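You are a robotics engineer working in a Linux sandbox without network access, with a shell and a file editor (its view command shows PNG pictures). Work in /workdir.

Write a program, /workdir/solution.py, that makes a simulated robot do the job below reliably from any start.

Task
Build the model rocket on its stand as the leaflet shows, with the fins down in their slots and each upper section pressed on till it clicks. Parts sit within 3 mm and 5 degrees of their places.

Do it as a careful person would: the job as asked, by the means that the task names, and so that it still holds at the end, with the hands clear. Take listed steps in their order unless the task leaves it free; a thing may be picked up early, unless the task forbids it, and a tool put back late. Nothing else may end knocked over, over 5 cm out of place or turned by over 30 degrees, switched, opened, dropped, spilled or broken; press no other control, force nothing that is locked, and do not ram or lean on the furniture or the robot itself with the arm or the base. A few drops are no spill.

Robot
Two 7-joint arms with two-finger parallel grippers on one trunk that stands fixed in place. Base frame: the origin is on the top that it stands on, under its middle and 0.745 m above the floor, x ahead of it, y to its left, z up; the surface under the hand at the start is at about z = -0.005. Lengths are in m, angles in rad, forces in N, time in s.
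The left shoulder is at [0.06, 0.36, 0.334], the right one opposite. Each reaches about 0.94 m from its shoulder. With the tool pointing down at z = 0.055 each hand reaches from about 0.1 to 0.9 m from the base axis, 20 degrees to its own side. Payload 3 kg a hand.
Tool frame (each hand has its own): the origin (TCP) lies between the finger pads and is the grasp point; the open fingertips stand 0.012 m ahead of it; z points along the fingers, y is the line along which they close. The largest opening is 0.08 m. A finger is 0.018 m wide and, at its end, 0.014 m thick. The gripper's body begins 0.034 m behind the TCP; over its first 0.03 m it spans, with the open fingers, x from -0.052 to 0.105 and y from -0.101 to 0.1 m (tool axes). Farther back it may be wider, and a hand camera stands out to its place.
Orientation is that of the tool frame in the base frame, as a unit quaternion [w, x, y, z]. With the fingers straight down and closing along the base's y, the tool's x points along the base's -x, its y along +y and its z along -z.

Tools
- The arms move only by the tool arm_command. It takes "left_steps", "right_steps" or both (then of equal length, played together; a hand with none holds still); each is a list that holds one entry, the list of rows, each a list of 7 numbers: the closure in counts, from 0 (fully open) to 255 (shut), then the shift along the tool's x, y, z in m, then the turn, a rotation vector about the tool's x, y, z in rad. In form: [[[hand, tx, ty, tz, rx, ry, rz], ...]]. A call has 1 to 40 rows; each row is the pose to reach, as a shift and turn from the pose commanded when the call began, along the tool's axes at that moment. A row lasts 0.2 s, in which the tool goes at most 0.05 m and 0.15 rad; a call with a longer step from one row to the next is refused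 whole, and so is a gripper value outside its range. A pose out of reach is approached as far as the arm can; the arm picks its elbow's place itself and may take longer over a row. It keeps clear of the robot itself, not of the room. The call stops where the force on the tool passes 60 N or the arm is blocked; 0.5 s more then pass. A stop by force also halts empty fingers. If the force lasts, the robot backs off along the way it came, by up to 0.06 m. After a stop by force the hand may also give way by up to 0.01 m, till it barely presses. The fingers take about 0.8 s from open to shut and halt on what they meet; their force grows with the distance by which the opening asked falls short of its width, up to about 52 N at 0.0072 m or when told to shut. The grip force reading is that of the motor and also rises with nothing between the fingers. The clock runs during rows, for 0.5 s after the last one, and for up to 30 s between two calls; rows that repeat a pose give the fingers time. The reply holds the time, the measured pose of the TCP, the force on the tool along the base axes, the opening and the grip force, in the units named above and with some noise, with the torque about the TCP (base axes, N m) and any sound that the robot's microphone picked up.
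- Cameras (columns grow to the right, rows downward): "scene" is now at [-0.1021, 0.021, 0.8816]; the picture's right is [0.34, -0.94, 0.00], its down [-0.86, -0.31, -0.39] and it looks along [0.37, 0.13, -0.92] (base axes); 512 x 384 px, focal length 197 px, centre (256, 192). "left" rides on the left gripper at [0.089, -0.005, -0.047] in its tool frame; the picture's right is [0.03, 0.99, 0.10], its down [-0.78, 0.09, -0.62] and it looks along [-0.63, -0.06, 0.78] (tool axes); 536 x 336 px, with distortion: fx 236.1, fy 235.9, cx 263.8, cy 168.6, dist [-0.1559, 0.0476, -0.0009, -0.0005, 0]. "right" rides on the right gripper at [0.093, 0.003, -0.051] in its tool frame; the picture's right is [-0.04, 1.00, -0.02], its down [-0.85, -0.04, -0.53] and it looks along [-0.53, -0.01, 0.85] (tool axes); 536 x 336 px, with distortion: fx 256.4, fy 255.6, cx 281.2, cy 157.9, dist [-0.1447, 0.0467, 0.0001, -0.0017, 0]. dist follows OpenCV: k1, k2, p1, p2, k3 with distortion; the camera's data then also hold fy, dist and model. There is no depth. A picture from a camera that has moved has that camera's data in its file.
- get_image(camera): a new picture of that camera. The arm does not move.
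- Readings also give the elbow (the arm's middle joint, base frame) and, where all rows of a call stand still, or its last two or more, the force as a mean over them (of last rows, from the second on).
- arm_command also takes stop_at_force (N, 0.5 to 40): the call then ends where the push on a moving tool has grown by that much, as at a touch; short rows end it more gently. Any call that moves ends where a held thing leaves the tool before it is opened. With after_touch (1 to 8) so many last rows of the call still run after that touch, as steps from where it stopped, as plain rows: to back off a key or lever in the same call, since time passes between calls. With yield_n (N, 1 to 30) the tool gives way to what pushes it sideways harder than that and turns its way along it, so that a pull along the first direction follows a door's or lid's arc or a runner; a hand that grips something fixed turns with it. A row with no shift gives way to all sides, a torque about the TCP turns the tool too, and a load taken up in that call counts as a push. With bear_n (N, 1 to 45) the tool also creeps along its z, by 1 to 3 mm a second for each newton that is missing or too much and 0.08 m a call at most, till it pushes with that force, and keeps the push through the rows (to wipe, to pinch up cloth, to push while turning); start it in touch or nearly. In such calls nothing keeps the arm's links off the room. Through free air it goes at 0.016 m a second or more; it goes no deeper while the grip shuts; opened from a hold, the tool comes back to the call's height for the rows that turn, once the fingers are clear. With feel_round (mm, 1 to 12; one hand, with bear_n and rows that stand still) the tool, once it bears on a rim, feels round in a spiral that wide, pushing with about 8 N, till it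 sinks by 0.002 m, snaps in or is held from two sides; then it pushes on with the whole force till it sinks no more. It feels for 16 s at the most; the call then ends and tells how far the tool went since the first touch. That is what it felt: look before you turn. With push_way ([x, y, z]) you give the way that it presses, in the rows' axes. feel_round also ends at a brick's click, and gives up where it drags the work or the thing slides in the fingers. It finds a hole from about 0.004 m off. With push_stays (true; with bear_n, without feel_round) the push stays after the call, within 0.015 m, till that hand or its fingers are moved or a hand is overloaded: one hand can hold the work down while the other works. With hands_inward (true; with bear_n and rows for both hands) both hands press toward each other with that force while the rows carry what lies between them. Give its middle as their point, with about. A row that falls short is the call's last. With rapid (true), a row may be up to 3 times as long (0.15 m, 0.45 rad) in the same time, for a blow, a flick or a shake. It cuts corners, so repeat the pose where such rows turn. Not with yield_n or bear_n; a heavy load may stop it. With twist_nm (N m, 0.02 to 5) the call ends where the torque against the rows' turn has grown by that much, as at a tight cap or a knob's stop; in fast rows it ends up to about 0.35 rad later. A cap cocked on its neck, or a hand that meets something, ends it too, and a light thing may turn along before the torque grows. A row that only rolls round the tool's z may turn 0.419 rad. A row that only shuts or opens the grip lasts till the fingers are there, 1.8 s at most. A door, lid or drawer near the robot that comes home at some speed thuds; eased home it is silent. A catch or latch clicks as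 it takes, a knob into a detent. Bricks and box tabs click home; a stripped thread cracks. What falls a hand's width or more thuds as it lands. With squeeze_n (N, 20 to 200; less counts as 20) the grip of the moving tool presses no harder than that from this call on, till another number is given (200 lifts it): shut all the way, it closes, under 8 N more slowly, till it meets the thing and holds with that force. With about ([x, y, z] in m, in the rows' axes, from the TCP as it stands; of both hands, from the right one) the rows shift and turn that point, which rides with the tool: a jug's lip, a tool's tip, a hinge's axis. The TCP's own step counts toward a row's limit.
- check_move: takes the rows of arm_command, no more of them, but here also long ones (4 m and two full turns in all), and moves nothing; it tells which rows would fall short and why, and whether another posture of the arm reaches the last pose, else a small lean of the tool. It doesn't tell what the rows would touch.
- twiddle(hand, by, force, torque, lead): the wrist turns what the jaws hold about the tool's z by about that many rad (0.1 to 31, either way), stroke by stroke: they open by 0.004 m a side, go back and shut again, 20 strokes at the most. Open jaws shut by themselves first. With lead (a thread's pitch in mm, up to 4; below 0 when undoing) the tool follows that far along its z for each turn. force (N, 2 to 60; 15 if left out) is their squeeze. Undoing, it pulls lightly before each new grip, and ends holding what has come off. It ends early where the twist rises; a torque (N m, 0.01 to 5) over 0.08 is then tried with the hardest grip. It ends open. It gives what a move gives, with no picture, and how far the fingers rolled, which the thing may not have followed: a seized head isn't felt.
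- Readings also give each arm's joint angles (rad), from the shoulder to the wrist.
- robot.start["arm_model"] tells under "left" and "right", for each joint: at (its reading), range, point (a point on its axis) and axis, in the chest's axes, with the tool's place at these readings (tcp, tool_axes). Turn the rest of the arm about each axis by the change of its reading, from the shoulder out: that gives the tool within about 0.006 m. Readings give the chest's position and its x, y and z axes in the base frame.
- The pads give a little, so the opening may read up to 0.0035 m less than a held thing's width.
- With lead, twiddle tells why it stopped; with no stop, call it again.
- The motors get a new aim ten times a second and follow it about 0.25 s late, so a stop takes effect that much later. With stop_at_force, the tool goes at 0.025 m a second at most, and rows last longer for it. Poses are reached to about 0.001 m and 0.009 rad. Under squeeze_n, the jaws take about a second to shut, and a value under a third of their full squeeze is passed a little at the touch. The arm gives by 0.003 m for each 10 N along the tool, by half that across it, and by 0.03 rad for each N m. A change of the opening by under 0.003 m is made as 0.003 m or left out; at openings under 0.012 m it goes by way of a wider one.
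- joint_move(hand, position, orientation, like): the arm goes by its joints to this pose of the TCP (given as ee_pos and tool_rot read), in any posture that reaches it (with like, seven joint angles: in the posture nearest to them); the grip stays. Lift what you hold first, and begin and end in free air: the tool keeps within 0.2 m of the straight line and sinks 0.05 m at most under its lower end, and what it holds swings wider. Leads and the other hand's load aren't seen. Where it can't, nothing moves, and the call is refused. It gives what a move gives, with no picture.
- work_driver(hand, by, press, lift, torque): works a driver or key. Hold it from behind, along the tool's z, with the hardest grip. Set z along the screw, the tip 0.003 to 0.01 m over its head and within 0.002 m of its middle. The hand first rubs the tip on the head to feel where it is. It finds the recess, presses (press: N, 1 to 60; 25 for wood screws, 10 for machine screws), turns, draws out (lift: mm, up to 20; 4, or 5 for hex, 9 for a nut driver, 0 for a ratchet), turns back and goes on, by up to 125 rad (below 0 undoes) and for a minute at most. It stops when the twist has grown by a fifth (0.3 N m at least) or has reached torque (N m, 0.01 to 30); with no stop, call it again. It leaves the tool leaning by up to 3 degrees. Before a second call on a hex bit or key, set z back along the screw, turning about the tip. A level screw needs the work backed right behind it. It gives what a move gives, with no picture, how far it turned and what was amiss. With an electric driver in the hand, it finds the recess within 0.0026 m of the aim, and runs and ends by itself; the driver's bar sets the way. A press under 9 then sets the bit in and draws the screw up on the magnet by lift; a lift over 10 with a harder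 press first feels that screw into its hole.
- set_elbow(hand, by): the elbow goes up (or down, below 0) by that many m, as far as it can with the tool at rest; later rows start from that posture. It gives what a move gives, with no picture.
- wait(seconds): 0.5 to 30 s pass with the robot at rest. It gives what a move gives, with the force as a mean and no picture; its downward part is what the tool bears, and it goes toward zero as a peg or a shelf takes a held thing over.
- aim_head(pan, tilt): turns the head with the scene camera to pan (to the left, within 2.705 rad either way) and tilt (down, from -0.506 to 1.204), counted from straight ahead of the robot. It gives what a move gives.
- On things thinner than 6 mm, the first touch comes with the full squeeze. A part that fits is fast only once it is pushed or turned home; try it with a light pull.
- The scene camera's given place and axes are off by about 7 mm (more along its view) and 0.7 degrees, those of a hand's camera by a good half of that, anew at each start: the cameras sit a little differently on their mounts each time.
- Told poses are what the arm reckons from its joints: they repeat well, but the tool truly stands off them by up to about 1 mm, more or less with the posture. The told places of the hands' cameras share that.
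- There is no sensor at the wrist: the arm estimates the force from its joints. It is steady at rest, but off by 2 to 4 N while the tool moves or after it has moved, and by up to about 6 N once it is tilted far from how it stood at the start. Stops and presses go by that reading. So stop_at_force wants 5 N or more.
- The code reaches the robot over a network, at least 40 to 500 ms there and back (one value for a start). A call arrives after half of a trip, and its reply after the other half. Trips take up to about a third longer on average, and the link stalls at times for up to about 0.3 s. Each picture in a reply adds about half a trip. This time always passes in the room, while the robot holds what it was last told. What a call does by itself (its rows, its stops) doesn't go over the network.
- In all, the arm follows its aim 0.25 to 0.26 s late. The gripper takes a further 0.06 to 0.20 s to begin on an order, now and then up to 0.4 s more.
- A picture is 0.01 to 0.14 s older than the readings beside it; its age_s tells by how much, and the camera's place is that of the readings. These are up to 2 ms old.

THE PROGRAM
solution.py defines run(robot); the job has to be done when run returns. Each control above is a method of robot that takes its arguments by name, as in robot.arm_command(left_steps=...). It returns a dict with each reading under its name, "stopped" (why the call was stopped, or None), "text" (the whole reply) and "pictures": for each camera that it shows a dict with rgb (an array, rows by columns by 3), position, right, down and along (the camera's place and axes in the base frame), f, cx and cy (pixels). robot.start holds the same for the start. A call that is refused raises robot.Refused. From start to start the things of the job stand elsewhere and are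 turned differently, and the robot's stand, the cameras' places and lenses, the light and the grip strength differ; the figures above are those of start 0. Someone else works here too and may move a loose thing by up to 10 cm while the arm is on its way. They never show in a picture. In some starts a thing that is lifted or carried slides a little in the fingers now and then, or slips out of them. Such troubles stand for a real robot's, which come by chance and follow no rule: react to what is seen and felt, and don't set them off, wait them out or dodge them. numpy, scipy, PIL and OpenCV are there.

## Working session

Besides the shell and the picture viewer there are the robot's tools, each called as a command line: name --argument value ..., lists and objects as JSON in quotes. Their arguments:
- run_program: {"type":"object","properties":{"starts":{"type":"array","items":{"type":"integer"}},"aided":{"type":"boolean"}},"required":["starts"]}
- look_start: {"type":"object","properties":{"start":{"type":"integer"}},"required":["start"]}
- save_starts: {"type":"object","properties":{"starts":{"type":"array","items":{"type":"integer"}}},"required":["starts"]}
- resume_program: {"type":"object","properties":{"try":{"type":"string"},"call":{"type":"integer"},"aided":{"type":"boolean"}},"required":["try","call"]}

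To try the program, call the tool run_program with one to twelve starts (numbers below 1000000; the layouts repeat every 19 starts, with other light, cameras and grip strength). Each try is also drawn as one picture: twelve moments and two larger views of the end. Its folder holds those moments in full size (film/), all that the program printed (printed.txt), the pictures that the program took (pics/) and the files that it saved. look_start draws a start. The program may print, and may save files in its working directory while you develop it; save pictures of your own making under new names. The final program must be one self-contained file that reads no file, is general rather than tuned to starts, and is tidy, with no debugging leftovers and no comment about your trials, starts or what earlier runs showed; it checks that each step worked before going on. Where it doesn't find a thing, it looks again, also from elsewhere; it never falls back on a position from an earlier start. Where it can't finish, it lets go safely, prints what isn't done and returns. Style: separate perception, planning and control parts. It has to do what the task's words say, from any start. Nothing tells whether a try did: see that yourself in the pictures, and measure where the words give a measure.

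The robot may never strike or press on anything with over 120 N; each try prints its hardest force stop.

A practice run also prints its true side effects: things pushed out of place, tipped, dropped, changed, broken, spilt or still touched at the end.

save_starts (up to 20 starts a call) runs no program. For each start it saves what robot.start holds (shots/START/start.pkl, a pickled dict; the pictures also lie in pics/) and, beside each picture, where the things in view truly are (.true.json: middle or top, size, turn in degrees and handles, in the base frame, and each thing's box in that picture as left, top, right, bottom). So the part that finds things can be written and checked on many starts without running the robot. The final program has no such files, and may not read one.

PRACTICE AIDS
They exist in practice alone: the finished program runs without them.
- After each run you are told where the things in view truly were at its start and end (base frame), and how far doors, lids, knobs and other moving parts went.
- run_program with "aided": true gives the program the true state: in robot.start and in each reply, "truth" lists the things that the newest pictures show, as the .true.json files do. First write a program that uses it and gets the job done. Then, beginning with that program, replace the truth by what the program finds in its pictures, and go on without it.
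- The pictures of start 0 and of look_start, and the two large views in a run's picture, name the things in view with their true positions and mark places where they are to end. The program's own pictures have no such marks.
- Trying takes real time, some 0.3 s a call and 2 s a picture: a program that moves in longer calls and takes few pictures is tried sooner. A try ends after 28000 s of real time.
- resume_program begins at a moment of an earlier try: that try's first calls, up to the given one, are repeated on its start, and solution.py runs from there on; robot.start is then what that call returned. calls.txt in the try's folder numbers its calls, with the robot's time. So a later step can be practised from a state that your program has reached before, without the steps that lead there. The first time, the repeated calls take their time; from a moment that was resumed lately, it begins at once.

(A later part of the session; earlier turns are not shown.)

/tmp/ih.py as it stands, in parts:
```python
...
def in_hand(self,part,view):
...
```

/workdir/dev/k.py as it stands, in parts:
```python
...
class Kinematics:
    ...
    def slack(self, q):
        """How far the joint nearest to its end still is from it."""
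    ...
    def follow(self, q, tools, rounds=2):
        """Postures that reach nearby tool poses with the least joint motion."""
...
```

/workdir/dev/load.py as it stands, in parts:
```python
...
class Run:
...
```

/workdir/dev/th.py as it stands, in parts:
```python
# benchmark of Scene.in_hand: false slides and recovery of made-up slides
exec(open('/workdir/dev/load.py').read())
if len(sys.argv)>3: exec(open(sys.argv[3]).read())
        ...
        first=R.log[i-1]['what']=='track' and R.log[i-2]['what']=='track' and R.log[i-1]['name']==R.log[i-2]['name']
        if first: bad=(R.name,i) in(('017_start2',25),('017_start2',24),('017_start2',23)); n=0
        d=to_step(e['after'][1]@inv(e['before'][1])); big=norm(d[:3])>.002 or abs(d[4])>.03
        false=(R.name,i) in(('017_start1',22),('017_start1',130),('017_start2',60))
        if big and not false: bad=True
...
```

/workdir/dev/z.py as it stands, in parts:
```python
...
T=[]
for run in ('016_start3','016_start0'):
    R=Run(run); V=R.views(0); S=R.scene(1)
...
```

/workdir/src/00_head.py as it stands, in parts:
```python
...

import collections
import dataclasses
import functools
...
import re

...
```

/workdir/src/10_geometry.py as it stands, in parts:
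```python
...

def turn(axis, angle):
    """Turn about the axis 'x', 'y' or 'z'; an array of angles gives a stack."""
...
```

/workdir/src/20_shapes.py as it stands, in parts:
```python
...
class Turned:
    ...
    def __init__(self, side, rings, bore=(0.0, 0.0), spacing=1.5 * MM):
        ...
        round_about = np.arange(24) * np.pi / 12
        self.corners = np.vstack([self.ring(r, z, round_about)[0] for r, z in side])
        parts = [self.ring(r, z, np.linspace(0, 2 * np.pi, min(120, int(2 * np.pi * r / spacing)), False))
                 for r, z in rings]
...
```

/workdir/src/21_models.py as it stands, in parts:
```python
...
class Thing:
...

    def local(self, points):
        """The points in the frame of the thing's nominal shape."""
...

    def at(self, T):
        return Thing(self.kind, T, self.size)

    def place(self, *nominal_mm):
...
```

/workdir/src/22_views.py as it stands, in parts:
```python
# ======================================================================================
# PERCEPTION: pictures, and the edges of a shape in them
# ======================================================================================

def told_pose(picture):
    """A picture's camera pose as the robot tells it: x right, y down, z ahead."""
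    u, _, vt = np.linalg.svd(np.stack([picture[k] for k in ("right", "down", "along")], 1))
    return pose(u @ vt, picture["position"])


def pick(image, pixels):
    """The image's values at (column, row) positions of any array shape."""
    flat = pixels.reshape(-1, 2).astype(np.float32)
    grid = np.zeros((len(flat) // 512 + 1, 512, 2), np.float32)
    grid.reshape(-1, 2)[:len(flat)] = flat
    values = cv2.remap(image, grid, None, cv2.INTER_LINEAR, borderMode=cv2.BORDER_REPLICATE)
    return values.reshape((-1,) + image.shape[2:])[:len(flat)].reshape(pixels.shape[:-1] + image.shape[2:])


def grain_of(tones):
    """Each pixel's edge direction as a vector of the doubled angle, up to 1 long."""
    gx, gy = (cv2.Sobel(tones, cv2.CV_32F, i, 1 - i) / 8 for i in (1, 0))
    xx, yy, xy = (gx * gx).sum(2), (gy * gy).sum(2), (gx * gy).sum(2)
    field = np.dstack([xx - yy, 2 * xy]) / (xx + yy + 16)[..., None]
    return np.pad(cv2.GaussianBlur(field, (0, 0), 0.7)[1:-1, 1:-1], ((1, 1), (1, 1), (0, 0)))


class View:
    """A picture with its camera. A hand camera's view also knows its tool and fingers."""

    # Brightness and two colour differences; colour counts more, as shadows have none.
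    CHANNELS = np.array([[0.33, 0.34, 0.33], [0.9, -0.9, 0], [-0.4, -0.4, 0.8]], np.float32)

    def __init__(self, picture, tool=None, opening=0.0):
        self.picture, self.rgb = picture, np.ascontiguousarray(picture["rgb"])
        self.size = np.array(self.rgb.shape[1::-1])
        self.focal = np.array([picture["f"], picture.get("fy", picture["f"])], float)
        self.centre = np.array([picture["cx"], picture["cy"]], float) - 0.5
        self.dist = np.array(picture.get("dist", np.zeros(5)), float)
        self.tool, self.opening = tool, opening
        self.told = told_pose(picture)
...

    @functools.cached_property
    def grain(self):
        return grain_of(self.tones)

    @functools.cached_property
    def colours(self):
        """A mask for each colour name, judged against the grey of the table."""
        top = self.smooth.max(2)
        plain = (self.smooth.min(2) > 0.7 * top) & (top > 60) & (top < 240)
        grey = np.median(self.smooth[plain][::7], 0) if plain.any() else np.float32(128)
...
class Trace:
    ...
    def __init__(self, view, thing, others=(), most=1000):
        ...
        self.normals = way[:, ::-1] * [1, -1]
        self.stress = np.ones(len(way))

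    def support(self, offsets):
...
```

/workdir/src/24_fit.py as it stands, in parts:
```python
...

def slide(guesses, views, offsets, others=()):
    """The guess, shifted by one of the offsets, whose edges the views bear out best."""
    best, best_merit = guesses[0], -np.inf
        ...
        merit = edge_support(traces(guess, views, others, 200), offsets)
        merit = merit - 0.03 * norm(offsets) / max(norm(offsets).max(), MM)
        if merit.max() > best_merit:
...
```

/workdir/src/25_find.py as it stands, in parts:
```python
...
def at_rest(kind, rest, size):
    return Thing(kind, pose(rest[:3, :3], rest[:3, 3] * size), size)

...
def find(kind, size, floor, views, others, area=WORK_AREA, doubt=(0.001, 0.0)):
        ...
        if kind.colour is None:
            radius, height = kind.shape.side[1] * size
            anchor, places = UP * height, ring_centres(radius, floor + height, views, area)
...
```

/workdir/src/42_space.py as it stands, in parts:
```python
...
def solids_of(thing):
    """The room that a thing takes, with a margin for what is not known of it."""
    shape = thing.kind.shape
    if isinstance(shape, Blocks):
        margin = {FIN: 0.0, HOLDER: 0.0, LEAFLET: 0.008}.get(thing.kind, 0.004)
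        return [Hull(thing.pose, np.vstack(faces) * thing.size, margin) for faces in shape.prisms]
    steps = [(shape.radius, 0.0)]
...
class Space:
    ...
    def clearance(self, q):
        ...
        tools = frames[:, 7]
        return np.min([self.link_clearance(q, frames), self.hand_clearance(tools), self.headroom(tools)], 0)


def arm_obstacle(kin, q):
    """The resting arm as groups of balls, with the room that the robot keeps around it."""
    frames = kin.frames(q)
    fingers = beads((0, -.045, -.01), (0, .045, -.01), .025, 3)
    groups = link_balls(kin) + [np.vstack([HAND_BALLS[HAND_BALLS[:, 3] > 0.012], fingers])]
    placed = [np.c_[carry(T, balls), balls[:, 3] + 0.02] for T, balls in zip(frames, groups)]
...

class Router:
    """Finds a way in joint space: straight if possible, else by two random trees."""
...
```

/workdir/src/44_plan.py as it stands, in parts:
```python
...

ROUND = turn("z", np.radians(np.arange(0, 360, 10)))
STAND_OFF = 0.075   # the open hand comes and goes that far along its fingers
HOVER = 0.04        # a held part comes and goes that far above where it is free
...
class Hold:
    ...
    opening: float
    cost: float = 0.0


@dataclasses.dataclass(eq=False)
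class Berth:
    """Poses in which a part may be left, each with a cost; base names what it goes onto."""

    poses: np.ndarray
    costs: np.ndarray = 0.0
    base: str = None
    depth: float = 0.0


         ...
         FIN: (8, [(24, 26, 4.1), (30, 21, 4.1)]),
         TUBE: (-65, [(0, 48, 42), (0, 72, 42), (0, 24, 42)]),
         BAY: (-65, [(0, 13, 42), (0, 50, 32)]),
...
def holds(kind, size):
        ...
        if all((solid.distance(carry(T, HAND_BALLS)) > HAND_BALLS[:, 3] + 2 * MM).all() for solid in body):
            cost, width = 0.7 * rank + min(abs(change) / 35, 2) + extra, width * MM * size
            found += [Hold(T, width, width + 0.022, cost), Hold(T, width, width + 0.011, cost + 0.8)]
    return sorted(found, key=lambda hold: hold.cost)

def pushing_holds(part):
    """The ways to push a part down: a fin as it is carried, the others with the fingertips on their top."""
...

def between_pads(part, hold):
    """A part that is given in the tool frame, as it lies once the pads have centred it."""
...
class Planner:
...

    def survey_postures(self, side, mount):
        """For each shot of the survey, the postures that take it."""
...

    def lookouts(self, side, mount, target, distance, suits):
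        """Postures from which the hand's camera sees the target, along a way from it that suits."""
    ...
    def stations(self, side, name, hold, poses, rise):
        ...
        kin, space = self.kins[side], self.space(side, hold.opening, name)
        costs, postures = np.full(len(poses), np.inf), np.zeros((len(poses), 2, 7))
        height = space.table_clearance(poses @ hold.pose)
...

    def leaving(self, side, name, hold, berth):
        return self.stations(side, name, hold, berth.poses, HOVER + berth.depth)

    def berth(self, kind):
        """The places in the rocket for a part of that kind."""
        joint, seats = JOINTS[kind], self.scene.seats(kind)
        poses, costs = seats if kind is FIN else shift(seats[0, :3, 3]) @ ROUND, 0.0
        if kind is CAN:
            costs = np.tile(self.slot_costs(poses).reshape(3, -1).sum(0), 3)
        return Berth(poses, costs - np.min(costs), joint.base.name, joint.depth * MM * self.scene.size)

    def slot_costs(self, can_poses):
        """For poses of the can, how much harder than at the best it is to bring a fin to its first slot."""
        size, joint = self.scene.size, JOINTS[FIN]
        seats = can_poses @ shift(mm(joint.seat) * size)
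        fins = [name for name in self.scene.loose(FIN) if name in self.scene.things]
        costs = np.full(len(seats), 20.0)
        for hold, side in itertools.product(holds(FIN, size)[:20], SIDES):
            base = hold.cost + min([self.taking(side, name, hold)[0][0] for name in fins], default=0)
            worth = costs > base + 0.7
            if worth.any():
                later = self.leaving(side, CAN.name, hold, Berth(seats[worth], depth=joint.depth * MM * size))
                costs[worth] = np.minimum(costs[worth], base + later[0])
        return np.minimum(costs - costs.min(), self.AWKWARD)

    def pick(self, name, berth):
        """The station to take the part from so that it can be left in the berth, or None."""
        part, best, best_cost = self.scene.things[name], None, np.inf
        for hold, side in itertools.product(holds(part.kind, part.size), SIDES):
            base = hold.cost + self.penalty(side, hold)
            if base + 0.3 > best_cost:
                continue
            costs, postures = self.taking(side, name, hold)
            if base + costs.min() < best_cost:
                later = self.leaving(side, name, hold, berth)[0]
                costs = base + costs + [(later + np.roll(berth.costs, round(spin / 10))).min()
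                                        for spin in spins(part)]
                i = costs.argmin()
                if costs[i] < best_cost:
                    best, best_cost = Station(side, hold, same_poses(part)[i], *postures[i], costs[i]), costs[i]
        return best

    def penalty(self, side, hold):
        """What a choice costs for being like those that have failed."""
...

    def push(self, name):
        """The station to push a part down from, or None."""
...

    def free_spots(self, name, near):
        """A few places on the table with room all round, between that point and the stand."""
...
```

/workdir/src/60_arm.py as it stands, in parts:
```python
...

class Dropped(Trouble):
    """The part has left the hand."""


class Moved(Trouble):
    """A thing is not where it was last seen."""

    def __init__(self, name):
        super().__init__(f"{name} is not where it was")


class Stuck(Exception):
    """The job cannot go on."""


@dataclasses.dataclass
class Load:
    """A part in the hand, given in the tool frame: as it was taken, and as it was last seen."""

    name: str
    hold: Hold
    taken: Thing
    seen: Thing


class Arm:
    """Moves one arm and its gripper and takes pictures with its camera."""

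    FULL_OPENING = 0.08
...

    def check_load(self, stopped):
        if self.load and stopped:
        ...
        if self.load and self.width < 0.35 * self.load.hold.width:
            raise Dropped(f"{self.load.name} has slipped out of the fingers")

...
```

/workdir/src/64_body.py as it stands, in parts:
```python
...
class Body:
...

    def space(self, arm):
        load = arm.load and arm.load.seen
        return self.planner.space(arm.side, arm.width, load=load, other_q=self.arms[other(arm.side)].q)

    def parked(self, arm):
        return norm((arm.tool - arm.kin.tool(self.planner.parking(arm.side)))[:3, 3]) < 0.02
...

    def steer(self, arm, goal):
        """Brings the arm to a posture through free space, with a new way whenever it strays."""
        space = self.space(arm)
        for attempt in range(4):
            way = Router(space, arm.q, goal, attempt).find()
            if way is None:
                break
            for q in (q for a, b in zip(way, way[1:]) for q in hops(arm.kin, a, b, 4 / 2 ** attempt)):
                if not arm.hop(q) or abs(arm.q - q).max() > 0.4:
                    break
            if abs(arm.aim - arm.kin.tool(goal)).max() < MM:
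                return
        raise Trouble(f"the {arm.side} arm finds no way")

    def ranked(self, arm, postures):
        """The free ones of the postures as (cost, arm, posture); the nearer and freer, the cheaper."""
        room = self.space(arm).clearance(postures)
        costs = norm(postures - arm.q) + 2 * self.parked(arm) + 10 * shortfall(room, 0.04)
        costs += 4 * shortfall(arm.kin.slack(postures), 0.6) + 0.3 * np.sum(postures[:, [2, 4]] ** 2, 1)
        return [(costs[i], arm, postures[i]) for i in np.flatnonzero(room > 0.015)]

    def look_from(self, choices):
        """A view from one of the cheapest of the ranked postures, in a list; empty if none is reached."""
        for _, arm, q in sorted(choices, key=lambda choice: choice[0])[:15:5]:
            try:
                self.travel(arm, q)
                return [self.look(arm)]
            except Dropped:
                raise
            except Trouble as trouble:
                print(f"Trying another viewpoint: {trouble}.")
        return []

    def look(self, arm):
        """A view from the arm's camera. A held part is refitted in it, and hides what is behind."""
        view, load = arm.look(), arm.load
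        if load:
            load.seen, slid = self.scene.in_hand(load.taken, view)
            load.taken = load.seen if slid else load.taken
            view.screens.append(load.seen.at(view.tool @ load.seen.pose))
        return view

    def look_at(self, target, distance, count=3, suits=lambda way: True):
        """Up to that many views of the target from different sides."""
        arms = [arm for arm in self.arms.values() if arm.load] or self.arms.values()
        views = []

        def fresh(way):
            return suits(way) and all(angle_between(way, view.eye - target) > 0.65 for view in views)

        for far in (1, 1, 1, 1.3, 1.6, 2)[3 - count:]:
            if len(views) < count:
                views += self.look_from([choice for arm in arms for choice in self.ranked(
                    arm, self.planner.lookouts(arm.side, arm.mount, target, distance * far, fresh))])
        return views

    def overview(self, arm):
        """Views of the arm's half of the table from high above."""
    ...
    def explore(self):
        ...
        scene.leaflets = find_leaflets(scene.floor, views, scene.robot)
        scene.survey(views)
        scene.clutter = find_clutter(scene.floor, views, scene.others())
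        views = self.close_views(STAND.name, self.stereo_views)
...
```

```bash
cd /workdir; export OMP_NUM_THREADS=1 OPENBLAS_NUM_THREADS=1; grep miss /tmp/a.txt | cut -c6-; cat > /tmp/n.py <<'E'
exec(open('/workdir/dev/load.py').read()); exec(open('/tmp/ih.py').read())
T=[]
for name,I in (('017_start1',(82,157)),('017_start2',(25,51,60,79,93)),('016_start3',(84,))):
    R=Run(name)
    for i in I:
        v=R.views(i)[0]; e=R.log[i]; b=und(e['before']); a,s=R.scene(i).in_hand(b,v); print(i,s,to_step(a.pose@inv(b.pose))[[0,2,4]]*[1e3,1e3,57])
        pa,pb=(Trace(v,t.at(v.tool@t.pose)).pixels for t in (a,b)); c=v.project(apply(v.tool,[0.012,0,0.012])); w=160 if a.kind is FIN else 260
        im=tile(v,np.vstack([pb,pa]),(c[0],335-w/2),w,400,.8,[(0,255,255)]*len(pb)+[(0,255,0)]*len(pa)); cv2.putText(im,str(i),(2,14),0,.5,(255,255,0),1); T.append(im)
sheet(T,4)
E
python /tmp/n.py
```

```text
017_start1 82 fin 48 True [3.7 3.3 2.4] [ 1.1 -0.2  1.6]
017_start1 83 fin 48 True [ 1.4 -2.  -1.9] [ 1.1 -1.2  1.5]
017_start1 83 fin 48 True [ 1.6 -5.4 -4. ] [ 1.  -1.9  1.4]
017_start1 84 fin 48 True [ 2.1  4.7 -4.6] [ 1.1 -0.5  1.5]
017_start1 84 fin 48 True [ 3.1 -4.7  5. ] [ 1.1 -1.3  1.5]
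017_start1 86 fin 48 False [ 1.3 -3.7  1.1] [ 0.9 -3.4  1.2]
017_start1 86 fin 48 True [ 0.3 -2.7  9.5] [1.1 2.  1.6]
017_start1 91 fin 48 True [ 3.4  7.6 -5.4] [ 1.  -0.   1.4]
017_start1 91 fin 48 False [ 2.8 -3.9  3.9] [ 2.7 -3.4  3.8]
017_start1 97 fin 48 True [ 4.7  1.4 -6. ] [ 1.2 -0.9  1.6]
017_start1 103 fin 58 False [ 1.7  4.6 -3.4] [ 2.1  4.2 -3.4]
017_start1 104 fin 58 True [ 6.5  0.8 -4.8] [ 2.7 -0.3 -3.8]
017_start1 104 fin 58 True [ 5.5  1.6 10.9] [ 9.3 -2.4 13. ]
017_start1 105 fin 58 True [ 13.3   4.9 -12.2] [ 4.5  1.  -6.6]
017_start1 105 fin 58 True [15.  -1.6 -7.9] [ 4.  -0.1 -5.7]
017_start1 107 fin 58 True [4.3 4.7 1.4] [ 0.   3.8 -0.3]
017_start1 112 fin 58 True [ 4.7  7.7 -2.2] [ 2.6  1.3 -3.7]
017_start1 118 fin 58 False [ 0.8 -4.2  1.1] [ 0.4 -3.7  0.9]
017_start1 125 fin 58 True [ 0.5  3.4 -4.2] [ 1.5  0.1 -2.1]
017_start1 125 fin 58 True [ 7.5 -0.6 -5.7] [ 3.9 -0.1 -5.6]
017_start1 126 fin 58 True [ 5.9 -2.8 -5.4] [ 1.7 -0.9 -2.4]
017_start1 126 fin 58 True [ 5.7  1.4 -0.1] [ 1.7 -0.1 -2.4]
017_start1 128 fin 58 False [ 7.2  1.4 -8.8] [ 6.2  1.4 -8.8]
017_start1 130 fin 58 True [ 14.6   5.4 -20.2] [ 2.4  3.2 -4.2]
017_start1 154 fin 28 False [0.2 2.5 2.4] [1.1 2.2 2.1]
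017_start1 157 fin 28 True [ 1.3 -7.2  4.4] [ 0.5 -4.3  5.4]
017_start2 60 fin -12 True [ 1.1 -2.2 -1.4] [ 0.9 -3.7 -0.5]
017_start2 60 fin -12 True [0.4 2.3 0.6] [ 0.8 -3.5 -0. ]
82 True [0.138 0.981 1.371]
157 True [-2.601  3.021  1.323]
25 True [ 1.848  0.915 -2.872]
51 True [ 4.61  -7.521  1.99 ]
60 True [ 1.652 -3.426 -0.229]
79 False [-1.062 -0.231 -0.933]
93 False [ 0.678 -0.654  0.158]
84 False [-0.161  0.349 -0.509]
```

View /workdir/v/a.png

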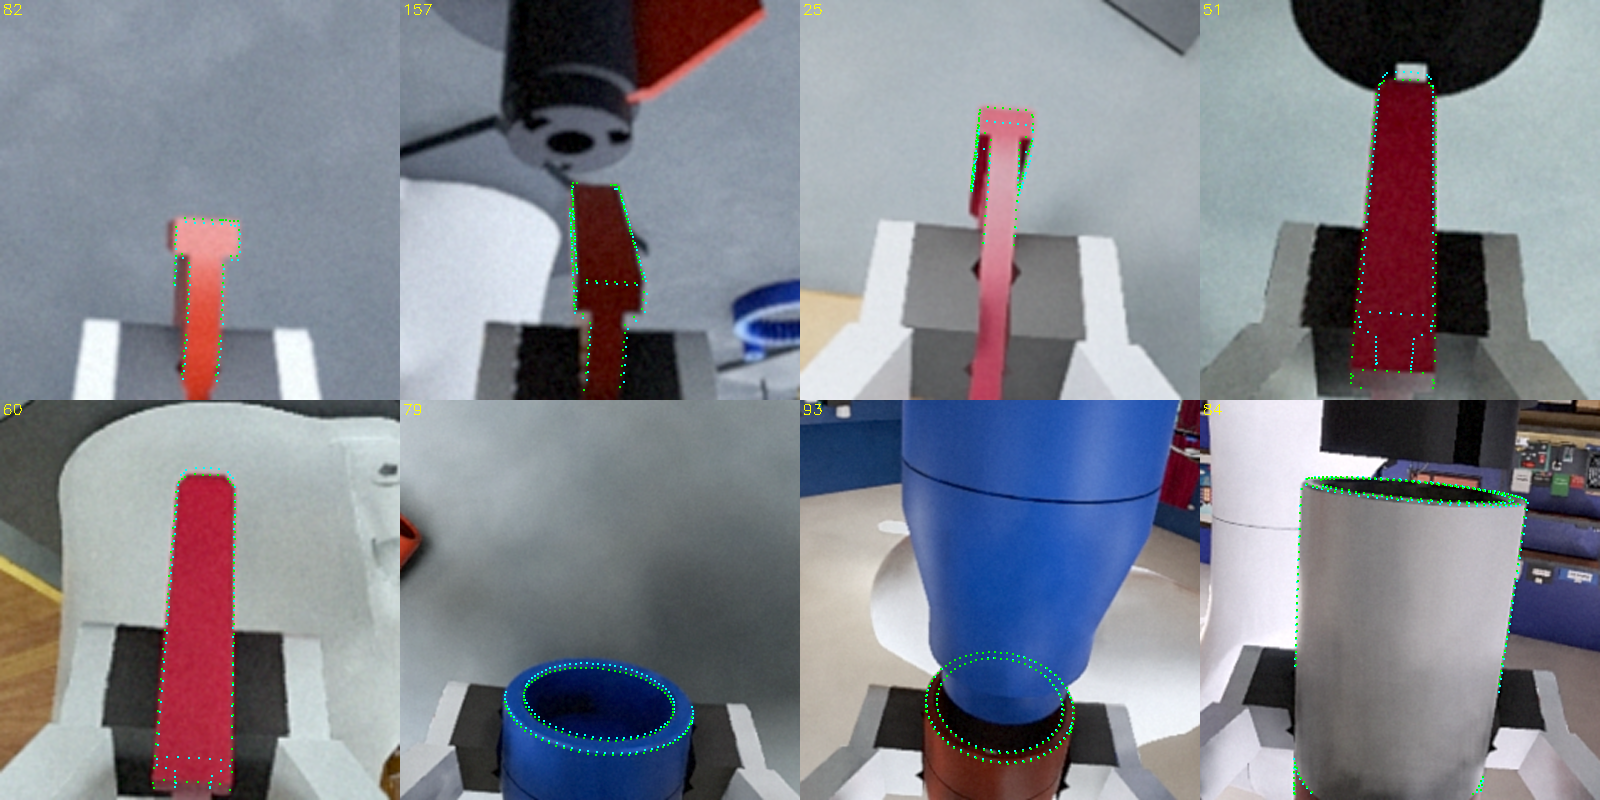

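```bash
cd /workdir; cat dev/sub.py; python - <<'E'
exec(open('dev/sub.py').read())
open('src/20_shapes.py','a').write('''class Assembly:
    """A shape made of several things."""

    def __init__(self, members):
        self.members = members
        self.corners = np.vstack([member.corners for member in members])

    def edges(self, eye):
        found = []
        for member in self.members:
            points, ways, valid = member.kind.shape.edges(member.local(eye))
            found.append((apply(member.pose, points), ways @ member.pose[:3, :3].T, valid))
        return [np.concatenate(column) for column in zip(*found)]

    def hides(self, points, eye, grown):
        return np.any([m.kind.shape.hides(m.local(points), m.local(eye), grown) for m in self.members], 0)


''')
sub('src/21_models.py','''    def local(self, points):''','''    @functools.cached_property
    def members(self):
        """The things that it is made of, each at its own pose."""
        if not isinstance(self.kind.shape, Assembly):
            return [self]
        return [self.at(self.pose @ resized(member.pose, self.size), member.kind)
                for member in self.kind.shape.members]

    def local(self, points):''')
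sub('src/21_models.py','''    def at(self, T):
        return Thing(self.kind, T, self.size)
''','''    def at(self, T, kind=None):
        return Thing(kind or self.kind, T, self.size)

    def joined(self, part):
        """The thing with the part fixed to it."""
        members = [Thing(t.kind, resized(inv(self.pose) @ t.pose, 1 / self.size)) for t in self.members + [part]]
        return self.at(self.pose, dataclasses.replace(self.kind, shape=Assembly(members), clarity=0.55))
''')
sub('src/10_geometry.py','''def turn(axis, angle):''','''def resized(T, size):
    return pose(T[:3, :3], T[:3, 3] * size)


def turn(axis, angle):''')
sub('src/25_find.py','''Thing(kind, pose(rest[:3, :3], rest[:3, 3] * size), size)''','''Thing(kind, resized(rest, size), size)''')
sub('src/25_find.py','''kind.shape.side[1] * size''','''STAND.shape.side[1] * size''')
sub('src/24_fit.py','''def slide(guesses, views, offsets, others=()):
    """The guess, shifted by one of the offsets, whose edges the views bear out best."""''','''def slide(guesses, views, offsets, others=(), toll=0.03):
    """The guess, shifted by one of the offsets, whose edges the views bear out best.

    The longest shift is taken only where it gains more support than the toll."""''')
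sub('src/24_fit.py','''merit - 0.03 * norm''','''merit - toll * norm''')
open('src/24_fit.py','a').write('''def slots_matched(thing, views, others=()):
    """A thing that ends in the fin can, turned about its axis so that the slots lie as the views show."""
    if thing.members[-1].kind is not CAN:
        return thing
    turns = turn("z", np.radians(np.arange(-60, 60, 2)))
    can = thing.members[-1]
    merits = [edge_support(traces(can.at(can.pose @ T), views[-2:], others))[0] + 0.02 * T[0, 0] for T in turns]
    return thing.at(thing.pose @ turns[np.argmax(merits)])


def outline_mask(thing, view):
    """The pixels that the thing covers."""
    shape, mask = thing.kind.shape, np.zeros(view.rgb.shape[:2], np.uint8)
    for faces in shape.prisms:
        corners = view.project(apply(thing.scaled, np.vstack(faces)))
        cv2.fillConvexPoly(mask, cv2.convexHull((corners * 8).astype(np.int32)), 1, shift=3)
    return mask > 0


class GripFit:
    """Finds how a part lies between the pads, from the hand's own view and its former pose in the tool frame."""

    def __init__(self, part, view, others):
        self.view, self.others, self.former = view, others, part.at(view.tool @ part.pose)
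        self.shares = np.maximum(np.sum(Trace(view, self.former, others).normals ** 2, 0), 4)
        self.area = max(outline_mask(self.former, view).sum(), 1)

    def edge_merit(self, part, offsets):
        """Support less the unlikeliness of the slide. The few edges across the picture count as much as the rest."""
        trace, tool = Trace(self.view, part, self.others), self.view.tool
        trace.stress = trace.normals ** 2 @ (50 / self.shares)
        slip = to_step(inv(tool) @ part.pose @ inv(self.former.pose) @ tool)
        surprise = (norm(offsets @ tool[:3, :3] + slip[:3]) / 0.005) ** 2 + (slip[4] / 0.14) ** 2
        return (trace.support(offsets) - 0.2) * min(trace.stress.sum() / 100, 1.2) - 0.012 * surprise

    def merit(self, part):
        merit = self.edge_merit(part, np.zeros((1, 3)))[0]
        if part.kind in (FIN, BAY, CONE):
            merit += np.sum(self.view.colours[part.kind.colour][outline_mask(part, self.view)] - 0.5) / self.area
        return merit

    def fitted(self, guess, shifts, tilt):
        return fit(guess, [self.view], [shifts, 0.0002, shifts, 0.003, tilt, 0.003, 0], self.others,
                   self.view.tool, self.former.pose, (3, 3, 2, 2))

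    def solve(self):
        """The part in the tool frame, and whether it has slid."""
        tool, former = self.view.tool, self.former
        offsets = lattice([0.014, 0, 0.014], 0.001) @ tool[:3, :3].T
        guesses = [former.at(T @ former.pose) for T in tool @ turn("y", np.arange(-12, 13) * 0.04) @ inv(tool)]
        guesses = [part.at(shift(offsets[self.edge_merit(part, offsets).argmax()]) @ part.pose) for part in guesses]
        far = max((self.fitted(part, 0.004, 0.1) for part in sorted(guesses, key=self.merit)[-4:]), key=self.merit)
        near = self.fitted(former, 0.0007, 0.01)
        slid = self.merit(far) > self.merit(near) + 0.09
        return former.at(inv(tool) @ (far if slid else near).pose), slid


''')
sub('src/20_shapes.py','''        self.corners = np.vstack([self.ring(r, z, round_about)[0] for r, z in side])
''','''        hoops = [self.ring(r, z, round_about)[0] for r, z in side]
        self.corners, self.prisms = np.vstack(hoops), list(zip(hoops, hoops[1:]))
''')
sub('src/22_views.py','''        self.stress = np.ones(len(way))
''','''        self.stress = np.ones(len(way))   # how much each point counts toward the support
''')
open('src/26_scene.py','w').write('''# ======================================================================================
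# PERCEPTION: what is known of the table
# ======================================================================================

FINS = ("fin 1", "fin 2", "fin 3")
PARTS = {CAN.name: CAN, **dict.fromkeys(FINS, FIN), TUBE.name: TUBE, BAY.name: BAY, CONE.name: CONE}
KIT = {HOLDER.name: HOLDER, STAND.name: STAND, **PARTS}


def around(point, reach):
    return point[:2] + np.array([[-reach], [reach]])


def swivelled(thing, angles):
    """The thing, turned by each angle about the upright through its middle."""
    return [thing.at(T) for T in shift(thing.middle) @ turn("z", angles) @ shift(-thing.middle) @ thing.pose]


def refound(thing, views, others):
    """A resting thing, refitted near its pose; None if the views do not show it there."""
    guesses = swivelled(thing, [0] if thing.members[0].stands_round else [0, -0.08, 0.08, -0.16, 0.16])
    found = slide(guesses, views, lattice([0.01, 0.01, 0], 0.0008), others, 0.2)
    found = slots_matched(found, views, others)
    found = fit(found, views, [0.002, 0.002, 0.0012, 0.004, 0.004, 0.05, 0], others)
    return found if clarity(found, views, others) > 0.7 else None


class Scene:
    """The table's height, the kit's size, and each thing where it was last seen.

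    A part that is built in is no thing of its own any more: it belongs to the stand."""

    def __init__(self, shoulders):
        self.floor, self.size = -0.005, 1.0
        self.robot, self.leaflets, self.clutter = trunk(shoulders), [], []
        self.things, self.lost, self.built = {}, {}, []

    @property
    def rocket(self):
        return self.things[STAND.name]

    @property
    def yard(self):
        """The rectangle that holds the kit."""
        points = [thing.middle[:2] for thing in {**self.lost, **self.things}.values()] or [(-1, 0)]
        return np.array([np.min(points, 0), np.max(points, 0)])

    def others(self, *names):
        return self.robot + self.leaflets + [t for name, t in self.things.items() if name not in names]

    def loose(self, kind):
        """The names of the parts of that kind that are not in the rocket yet."""
        return [name for name in PARTS if PARTS[name] is kind and name not in self.built]

    def open_to(self, point, eye):
        """Whether neither the robot nor a leaflet stands between the point and the eye."""
        return not any(thing.kind.shape.hides(thing.local(point[None]), thing.local(eye), 0.004)[0]
                       for thing in self.robot + self.leaflets)

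    def base(self, kind, views=()):
        """The member of the rocket that takes a part of that kind; it has some play, which views settle."""
        members = self.rocket.members
        base = next(member for member in members if member.kind is JOINTS[kind].base)
        others = self.others(STAND.name) + [member for member in members if member is not base]
        return fit(base, views, [0.001, 0.001, 0.0007, 0.004, 0.004, 0.03, 0], others) if views else base

    def seats(self, kind, base=None):
        """The free places in the rocket for a part of that kind."""
        joint = JOINTS[kind]
        top = (base or self.base(kind)).place(0, 0, joint.seat[2] + joint.depth)
        top = frame(UP, top[:3, 0], top[:3, 3])
        down = shift(mm([joint.seat[0], 0, -joint.depth]) * self.size)
        seats = top @ turn("z", np.arange(3 if kind is FIN else 1) * THIRD) @ down
        taken = [member.pose for member in self.rocket.members if member.kind is kind]
        return np.array([T for T in seats if all(T[:3, 0] @ fin[:3, 0] < 0.5 for fin in taken)])

    def seat(self, kind, like, base=None):
        """The free place for a part of that kind that is most like the pose."""
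        seat = max(self.seats(kind, base), key=lambda T: T[:3, 0] @ like[:3, 0])
        return seat if kind is FIN else aligned(seat, like)

    def build_in(self, name):
        part = self.things.pop(name)
        self.things[STAND.name] = self.rocket.joined(part.at(self.seat(part.kind, part.pose)))
        self.built.append(name)

    def lose(self, name):
        """Notes that a thing is not where it was. The holder and the fins in it go together."""
        holder = self.things.get(HOLDER.name)
        rack = [member for member in (HOLDER.name, *FINS) if holder and member in self.things
                and (abs(holder.local(self.things[member].middle)) < [0.06, 0.016, 0.035]).all()]
        for member in rack if name in rack else [name]:
            self.lost[member] = self.things.pop(member)

    def track(self, name, views):
        """Refits a resting thing near its known pose; False if the views do not show it there."""
        thing = self.things[name]
        if name == STAND.name:
            thing = thing.at(frame(UP, thing.pose[:3, 0], (*thing.pose[:2, 3], self.floor)))
        found = refound(thing, views, self.others(name))
        self.things[name] = found or thing
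        return found is not None

    def gauge(self, views):
        """Takes the kit's size and the table's height from close views of the bare stand."""
        stand, others = self.rocket, self.others(STAND.name)
        sized = [Thing(STAND, stand.pose, stand.size + change) for change in np.arange(-3, 4) * 0.012]
        stand = slide(sized, views, lattice([0.005] * 3, 0.001), others)
        stand = self.things[STAND.name] = fit(stand, views, [0.003, 0.003, 0.003, 0, 0, 0, 0.02], others)
        for name, thing in self.things.items():
            if thing is not stand:
                sized = Thing(thing.kind, thing.pose, thing.size if thing.kind is HOLDER else stand.size)
                offset = np.r_[(thing.middle - sized.middle)[:2], stand.pose[2, 3] - self.floor]
                self.things[name] = sized.at(shift(offset) @ thing.pose)
        self.floor, self.size = stand.pose[2, 3], stand.size

    def survey(self, views, names, area=WORK_AREA):
        """Adds what the views show, within the area, of those of the named things that are missing."""
        for name in (HOLDER.name, STAND.name, *FINS, TUBE.name, CONE.name, BAY.name, CAN.name):
            wanted = name in names or name == HOLDER.name and set(names) & set(FINS)
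            thing = wanted and name not in self.things and self.seek(name, views, area)
            if thing:
                if name == STAND.name and name not in self.lost:
                    self.floor, self.size = thing.pose[2, 3], thing.size
                self.things[name] = thing
                self.lost.pop(name, None)
                self.clutter = [lump for lump in self.clutter if norm(lump.middle - thing.middle) > thing.reach]

    def seek(self, name, views, area):
        kind, others, former = KIT[name], self.others(), self.lost.get(name)
        if kind is FIN and HOLDER.name in self.things:
            fin = fin_in_holder(self.things[HOLDER.name], self.size, views, others)
            if fin or not former:
                return fin
        if former:
            return (name not in PARTS and refound(former, views, others)
                    or find(former.kind, former.size, self.floor, views, others, area))
        gauged = STAND.name in self.things and kind is not HOLDER
        return find(kind, self.size, self.floor, views, others, area, (0.001, 0) if gauged else (0.004, 0.04))

    def on_rocket(self, name, views):
        """The part as it sits at or over a free place in the rocket, and its height over that; or None."""
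        kind, best, best_merit = PARTS[name], None, 0.7
        others = self.others(name, STAND.name) + (self.rocket.members if kind is FIN else [])
        depth = JOINTS[kind].depth * MM * self.size
        for seat in self.seats(kind, self.base(kind, views)):
            part = Thing(kind, raised(seat, depth / 2 - 0.0025), self.size)
            part = slide([part], views, lattice([0.001, 0.001, depth / 2], 0.001), others)
            part = slots_matched(slide([part], views, lattice([0.0014] * 3, 0.0007), others), views, others)
            over_seat = shift((seat - part.pose)[:3, 3] * [1, 1, 0]) @ part.pose
            part = fit(part, views, [0.0003, 0.0003, 0.004, 0.01, 0.01, 0.03, 0], others, over_seat, over_seat)
            merit = (clarity if kind is CAN else likeness)(part, views, others)
            if merit > best_merit:
                best, best_merit = (part, part.pose[2, 3] - seat[2, 3]), merit
        return best


''')
sub('src/42_space.py','''    shape = thing.kind.shape
    if isinstance(shape, Blocks):''','''    shape = thing.kind.shape
    if isinstance(shape, Assembly):
        return [solid for member in thing.members for solid in solids_of(member)]
    if isinstance(shape, Blocks):''')
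E
cat src/40_kin.py | sed -n '1,96p'
```

```text
def sub(f,a,b):
    s=open(f).read(); assert s.count(a)==1,(f,s.count(a),a); open(f,'w').write(s.replace(a,b))
def cut(f,a,b,new):
    s=open(f).read(); i=s.index(a); j=s.index(b,i+1) if b else len(s); open(f,'w').write(s[:i]+new+s[j:])
# ======================================================================================
# PLANNING: arm kinematics
# ======================================================================================

class Kinematics:
    """One seven-joint arm. Angles q are Denavit-Hartenberg angles, not the readings."""

    UPPER, FORE, ELBOW, WRIST, TOOL = 0.316, 0.384, 0.0825, 0.088, 0.207

    def __init__(self, start, side):
        model = start["arm_model"][side]
        self.mirror = mirror = -1 if side == "left" else 1
        self.sign = np.array([mirror, 1, mirror, -1, mirror, -1, mirror])
        self.zero = np.array([0, 0, 0, 0, 0, np.pi, mirror * np.pi / 4])
        ends = self.from_reading(np.array(model["range"]).T)
        self.low, self.high = ends.min(0), ends.max(0)
        self.shoulder = np.add(start["chest position"], model["point"][0])
        half = np.pi / 2
        table = [(0, 0, 0), (0, 0, -half), (0, self.UPPER, half), (self.ELBOW, 0, half),
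                 (-self.ELBOW, self.FORE, -half), (0, 0, half), (self.WRIST, 0, half)]
        self.links = [turn("x", twist) @ shift(a, 0, d) for a, d, twist in table]
        self.links[0] = shift(self.shoulder)
        self.flange = shift(0, 0, self.TOOL) @ turn("z", np.pi - self.zero[6])

    def from_reading(self, reading):
        return np.asarray(reading) * self.sign + self.zero

    def to_reading(self, q):
        return (q - self.zero) * self.sign

    def frames(self, q):
        """Poses of the seven links and of the tool: shape (..., 8, 4, 4)."""
        turns = turn("z", q)
        T, out = np.eye(4), []
        for i, link in enumerate(self.links):
            T = T @ link @ turns[..., i, :, :]
            out.append(T)
        return np.stack(out + [T @ self.flange], -3)

    def tool(self, q):
        return self.frames(q)[..., 7, :, :]

    def slack(self, q):
        """How far the joint nearest to its end still is from it."""
        return np.minimum(q - self.low, self.high - q).min(-1)

    def jacobian(self, frames):
        axes = frames[..., :7, :3, 2]
        levers = frames[..., 7:, :3, 3] - frames[..., :7, :3, 3]
        return np.swapaxes(np.concatenate([np.cross(axes, levers), axes], -1), -1, -2)

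    def postures(self, tools, count=40, slack=0.05):
        """Postures that reach the stacked tool poses, and the pose's index for each."""
        last = np.linspace(self.low[6] + slack, self.high[6] - slack, count + 2)[1:-1]
        T6 = (tools @ inv(self.flange))[:, None] @ inv(self.links[6] @ turn("z", last))
        index = np.repeat(np.arange(len(tools)), count)
        q7 = np.tile(last, len(tools))
        T6 = T6.reshape(-1, 4, 4)
        v = np.einsum("nji,nj->ni", T6[:, :3, :3], self.shoulder - T6[:, :3, 3])
        upper, fore = np.hypot(self.UPPER, self.ELBOW), np.hypot(self.FORE, self.ELBOW)
        cosine = (upper ** 2 + fore ** 2 - norm(v) ** 2) / (2 * upper * fore)
        q4 = (np.arccos(np.clip(cosine, -1, 1)) + np.arctan2(self.FORE, self.ELBOW)
              + np.arctan2(self.UPPER, self.ELBOW) - 2 * np.pi)
        wx = self.ELBOW - self.ELBOW * np.cos(q4) - self.UPPER * np.sin(q4)
        wz = -self.FORE + self.ELBOW * np.sin(q4) - self.UPPER * np.cos(q4)
        sine = wz / np.maximum(norm(v[:, :2]), 1e-9)
        ok = (abs(cosine) < 1) & (abs(sine) < 1) & (q4 > self.low[3] + slack)
        T6, v, q4, q7, wx, sine, index = (a[ok] for a in (T6, v, q4, q7, wx, sine, index))
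        found = []
        for total in (np.arcsin(sine), np.pi - np.arcsin(sine)):
            q6 = (total - np.arctan2(v[:, 1], v[:, 0])) % (2 * np.pi)
            ux = v[:, 0] * np.cos(q6) - v[:, 1] * np.sin(q6)
            q5 = wrap(np.arctan2(0, wx) - np.arctan2(-v[:, 2], ux))
            R = T6 @ inv(self.links[3] @ turn("z", q4) @ self.links[4] @ turn("z", q5)
                         @ self.links[5] @ turn("z", q6))
            for s in (1, -1):
                q1 = np.arctan2(s * R[:, 1, 2], s * R[:, 0, 2])
                q2 = s * np.arccos(np.clip(R[:, 2, 2], -1, 1))
                q3 = np.arctan2(s * R[:, 2, 1], -s * R[:, 2, 0])
                found.append(np.stack([q1, q2, q3, q4, q5, q6, q7], 1))
        q, index = np.concatenate(found), np.tile(index, 4)
        ok = self.slack(q) > slack
        return q[ok], index[ok]

    def follow(self, q, tools, rounds=2):
        """Postures that reach nearby tool poses with the least joint motion."""
        for _ in range(rounds):
            frames = self.frames(q)
            T, J = frames[..., 7, :, :], self.jacobian(frames)
            spin = np.cross(T[..., :3, :3], tools[..., :3, :3], axis=-2).sum(-1) / 2
            error = np.concatenate([tools[..., :3, 3] - T[..., :3, 3], spin], -1)
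            Jt = np.swapaxes(J, -1, -2)
            q = q + (Jt @ np.linalg.solve(J @ Jt + 1e-5 * np.eye(6), error[..., None]))[..., 0]
        return q
```

```bash
cd /workdir; python - <<'E'
exec(open('dev/sub.py').read())
f='src/44_plan.py'
sub(f,'''    """Poses in which a part may be left, each with a cost; base names what it goes onto."""

    poses: np.ndarray
    costs: np.ndarray = 0.0
    base: str = None
    depth: float = 0.0
''','''    """Poses in which a part may be left, each with a cost, and from how far above it comes."""

    poses: np.ndarray
    costs: np.ndarray = 0.0
    rise: float = HOVER
''')
sub(f,'''[(0, 48, 42), (0, 72, 42), (0, 24, 42)]''','''[(0, 46, 42), (0, 26, 42), (0, 64, 42)]''')
sub(f,'''            cost, width = 0.7 * rank + min(abs(change) / 35, 2) + extra, width * MM * size
''','''            foot_hidden = best_lean + change > 30
            cost, width = 0.7 * rank + min(abs(change) / 35, 2) + extra + 1.5 * foot_hidden, width * MM * size
''')
cut(f,'def pushing_holds','def between_pads','''def edge_holds(size):
    """The ways to hold a fin that lies flat: by two of its edges, with the fingertips just off the table."""
    found = []
    for rest in FIN.rests[1:]:
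        fin = at_rest(FIN, rest, size)
        for place, width, camera_side, cost in (((25.3, 0, 7), 50.7, 2, 0), ((3, 0, 20), 40, 0, 1)):
            tips = frame(-UP, -fin.pose[:3, camera_side], (*fin.place(*place)[:2, 3], 0.002))
            T, width = inv(fin.pose) @ raised(tips, FINGERTIP), width * MM * size
            found += [Hold(T, width, width + 0.018, cost, True), Hold(T, width, width + 0.008, cost + 0.8, True)]
    return found


def pushing_holds(part):
    """The ways to push a part down: a fin as it is carried, the others with the fingertips on their top."""
    if part.kind is FIN:
        return holds(FIN, part.size)[:30]
    radius, height = part.kind.shape.side[-1] * part.size
    top, apart = shift(0, 0, height + FINGERTIP + 0.006), max(0.0, 2 * radius - 0.012)
    return [Hold(top @ turn("y", np.pi + lean), 0.0, apart, 10 * abs(lean)) for lean in (0, 0.15, -0.15)]


def turning_hold(size):
    """The hold on the fin can's spigot, from straight above."""
    return Hold(shift(0, 0, 50.5 * MM * size + FINGERTIP) @ turn("y", np.pi), 0.036 * size, 0.036 * size + 0.018)


''')
sub(f,'''    cost: float = 0.0


@dataclasses.dataclass(eq=False)
class Berth''','''    cost: float = 0.0
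    by_edges: bool = False


@dataclasses.dataclass(eq=False)
class Berth''')
sub(f,'''STAND_OFF = 0.075 ''','''FINGERTIP = 0.012   # the fingertips stand that far ahead of the tool's origin
STAND_OFF = 0.075 ''')
cut(f,'    def space(self','    def survey_postures','''    def space(self, side, opening, without=None, load=None, other_arm=None):
        """The arm's free space; load is a part in the tool frame. By default the other arm is parked."""
        scene, mate = self.scene, other(side)
        things = [thing for name, thing in scene.things.items() if name != without]
        things += [thing for name, thing in scene.lost.items() if name == STAND.name]
        solids = sum((solids_of(thing) for thing in things + scene.leaflets + scene.clutter), self.trunk)
        other_arm = other_arm or arm_obstacle(self.kins[mate], self.parking(mate))
        hand = np.vstack([hand_balls(opening)] + ([load_balls(load)] if load else []))
        return Space(self.kins[side], solids, other_arm, scene.floor, scene.yard, hand)

    def wary(self, space):
        """That space, less the room that the rocket may take if somebody shifts it."""
        rocket, space = {**self.scene.lost, **self.scene.things}.get(STAND.name), copy.copy(space)
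        if rocket:
            space.solids = space.solids + [Solid(rocket.pose, (0, 0, np.ptp(rocket.corners[:, 2])), 0.12)]
        return space

''')
cut(f,'    def lookouts','        costs, postures = np.full','''    def lookouts(self, side, mount, target, distance, suits, loaded):
        """Postures from which the hand's camera sees the target past any load, along a way that suits."""
        cameras, aside = [], turn("y", [-0.45, 0.45] if loaded else [0])
        for slope, angle in itertools.product((0.75, 1.0, 1.25), np.arange(12) * np.pi / 6):
            way = heading(angle) * np.cos(slope) + UP * np.sin(slope)
            eye = target + way * distance
            if suits(way) and self.scene.open_to(target, eye):
                cameras.append(frame(-way, heading(angle - np.pi / 2), eye) @ aside)
        return self.kins[side].postures(np.reshape(cameras, (-1, 4, 4)) @ inv(mount), 24, 0.25)[0]

    def stations(self, side, name, hold, poses, rise, other_arm=None):
        """For each pose of the part, the cost to take or leave it there, and the two postures for that."""
        kin, space = self.kins[side], self.space(side, hold.opening, name, other_arm=other_arm)
''')
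cut(f,'    def leaving','    def penalty','''    def leaving(self, side, name, hold, berth):
        return self.stations(side, name, hold, berth.poses, berth.rise)

    def berth(self, kind):
        """The places in the rocket for a part of that kind."""
        joint, seats = JOINTS[kind], self.scene.seats(kind)
        poses, costs = seats if kind is FIN else shift(seats[0, :3, 3]) @ ROUND, 0.0
        if kind is CAN:
            costs = np.tile(self.slot_costs(poses).reshape(3, -1).sum(0), 3)
        return Berth(poses, costs - np.min(costs), HOVER + joint.depth * MM + 0.04 * joint.clicks)

    def slot_costs(self, can_poses):
        """For poses of the can, how much harder than at the best it is to bring a fin to its first slot."""
        size, joint = self.scene.size, JOINTS[FIN]
        seats = can_poses @ shift(mm(joint.seat) * size)
        fins = [name for name in self.scene.loose(FIN) if name in self.scene.things]
        costs = np.full(len(seats), 20.0)
        for hold, side in itertools.product(holds(FIN, size)[:20], SIDES):
            base = hold.cost + min([self.taking(side, name, hold)[0][0] for name in fins] + [6])
            worth = costs > base + 0.7
            if worth.any():
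                later = self.stations(side, STAND.name, hold, seats[worth], HOVER + joint.depth * MM)[0]
                costs[worth] = np.minimum(costs[worth], base + later)
        return np.minimum(costs - costs.min(), self.AWKWARD)

    def can_turn(self):
        """A station at the fitted can and an angle to turn it by, if every free slot is awkward; else None."""
        can = self.scene.base(FIN)
        costs = self.slot_costs(can.pose @ ROUND)
        slots = [round(bearing(can.local(seat[:3, 3])) / TICK) for seat in self.scene.seats(FIN)]
        costs = np.array([np.roll(costs, -slot) for slot in slots])
        angles = wrap(np.arange(len(ROUND)) * TICK)
        angle = angles[(2 * costs.min(0) + costs.sum(0) + 0.5 * abs(angles)).argmin()]
        if costs[:, 0].min() < self.AWKWARD or not angle:
            return None
        strokes = dict(stroke for side in SIDES for stroke in self.strokes(side, can, angle))
        return (cheapest(strokes), strokes[cheapest(strokes)]) if strokes else None

    def strokes(self, side, can, angle):
        """The stations from which the hand can turn the can, each with how much of the angle it gets through."""
        kin, hold, poses = self.kins[side], turning_hold(can.size), can.pose @ ROUND
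        costs, postures = self.stations(side, None, hold, poses, HOVER)
        angles = np.linspace(0, angle, round(abs(angle) / TICK) + 1)
        for i in np.flatnonzero(np.isfinite(costs)):
            tools = poses[i] @ turn("z", angles) @ hold.pose
            count = len(self.space(side, hold.opening).run(postures[i, 1], tools, 2 * MM, 0.15))
            if count > 1:
                cost = costs[i] + 4 * abs(angle - angles[count - 1]) + self.dislike(side, tools[0])
                yield Station(side, hold, poses[i], *postures[i], cost), angles[count - 1]

    def pick(self, name, berth):
        """The station to take the part from so that it can be left in the berth, or None."""
        part, best, best_cost = self.scene.things[name], None, np.inf
        for hold, side in itertools.product(holds(part.kind, part.size), SIDES):
            base = hold.cost + self.penalty(side, hold)
            if base + 0.3 > best_cost:
                continue
            costs, postures = self.taking(side, name, hold)
            if base + costs.min() < best_cost:
                later = self.leaving(side, name, hold, berth)[0]
                costs = base + costs + [(later + np.roll(berth.costs, round(spin / 10))).min()
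                                        for spin in spins(part)]
                i = costs.argmin()
                if costs[i] < best_cost:
                    best, best_cost = Station(side, hold, same_poses(part)[i], *postures[i], costs[i]), costs[i]
        return best

''')
sub(f,'''ROUND = turn("z", np.radians(np.arange(0, 360, 10)))
''','''TICK = np.radians(10)
ROUND = turn("z", np.arange(36) * TICK)
''')
cut(f,'    def push(self','    def free_spots','''    def visit(self, name, choice):
        """The station at the part, where it is, with one of the holds; or None."""
        berth = Berth(same_poses(self.scene.things[name]))
        return cheapest(self.place(side, name, hold, berth) for hold, side in itertools.product(choice, SIDES))

    def exchange(self, side, name, hold, berth):
        """Stations in mid-air at which the hand gives its fin to the other, which is to bring it to the berth."""
        mate, kin = other(side), self.kins[side]
        turns = Rotation.create_group("I").as_matrix()
        poses = np.array([pose(R, (x, 0, 0.4)) for R in turns for x in (0.33, 0.45)])
        costs, postures = self.stations(side, name, hold, poses, HOVER)
        seconds = [second for second in holds(FIN, self.scene.size) if hands_apart(hold, second) > 0.006]
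        for second in sorted(seconds[:16], key=lambda second: second.cost + self.penalty(mate, second)
                             + min(self.leaving(mate, name, second, berth)[0].min(), 8)):
            totals = costs + self.stations(mate, name, second, poses, HOVER)[0]
            for i in np.argsort(totals)[:min(5, np.isfinite(totals).sum())]:
                giver = arm_obstacle(kin, kin.follow(postures[i, 1], poses[i] @ hold.pose), hold.width)
                cost, ends = self.stations(mate, name, second, poses[i:i + 1], 0.001, giver)
                if np.isfinite(cost[0]):
                    return Station(side, hold, poses[i], *postures[i]), Station(mate, second, poses[i], *ends[0])
        return None

''')
sub(f,'''def between_pads''','''def hands_apart(first, second):
    """The gap between two open hands that have those holds on one part."""
    a, b = (np.c_[carry(hold.pose, hand_balls(hold.opening)), hand_balls(0)[:, 3]] for hold in (first, second))
    return (cdist(a[:, :3], b[:, :3]) - a[:, 3:] - b[:, 3]).min()


def between_pads''')
sub('src/00_head.py','import dataclasses','import copy\nimport dataclasses')
f='src/42_space.py'
cut(f,'def arm_obstacle','class Router','''def arm_obstacle(kin, q, opening=None):
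    """A resting arm as groups of balls with some room round them; given its opening, the hand is just itself."""
    fingers = beads((0, -.045, -.01), (0, .045, -.01), .025, 3)
    groups = link_balls(kin) + [np.vstack([HAND_BALLS[HAND_BALLS[:, 3] > 0.012], fingers])]
    groups = [balls + [0, 0, 0, 0.02] for balls in groups]
    if opening is not None:
        groups[-1] = hand_balls(opening)
    placed = [np.c_[carry(T, balls), balls[:, 3]] for T, balls in zip(kin.frames(q), groups)]
    return [np.vstack(placed[:2]), np.vstack(placed[2:5]), np.vstack(placed[5:])]


''')
sub(f,'''        return np.min([self.link_clearance(q, frames), self.hand_clearance(tools), self.headroom(tools)], 0)
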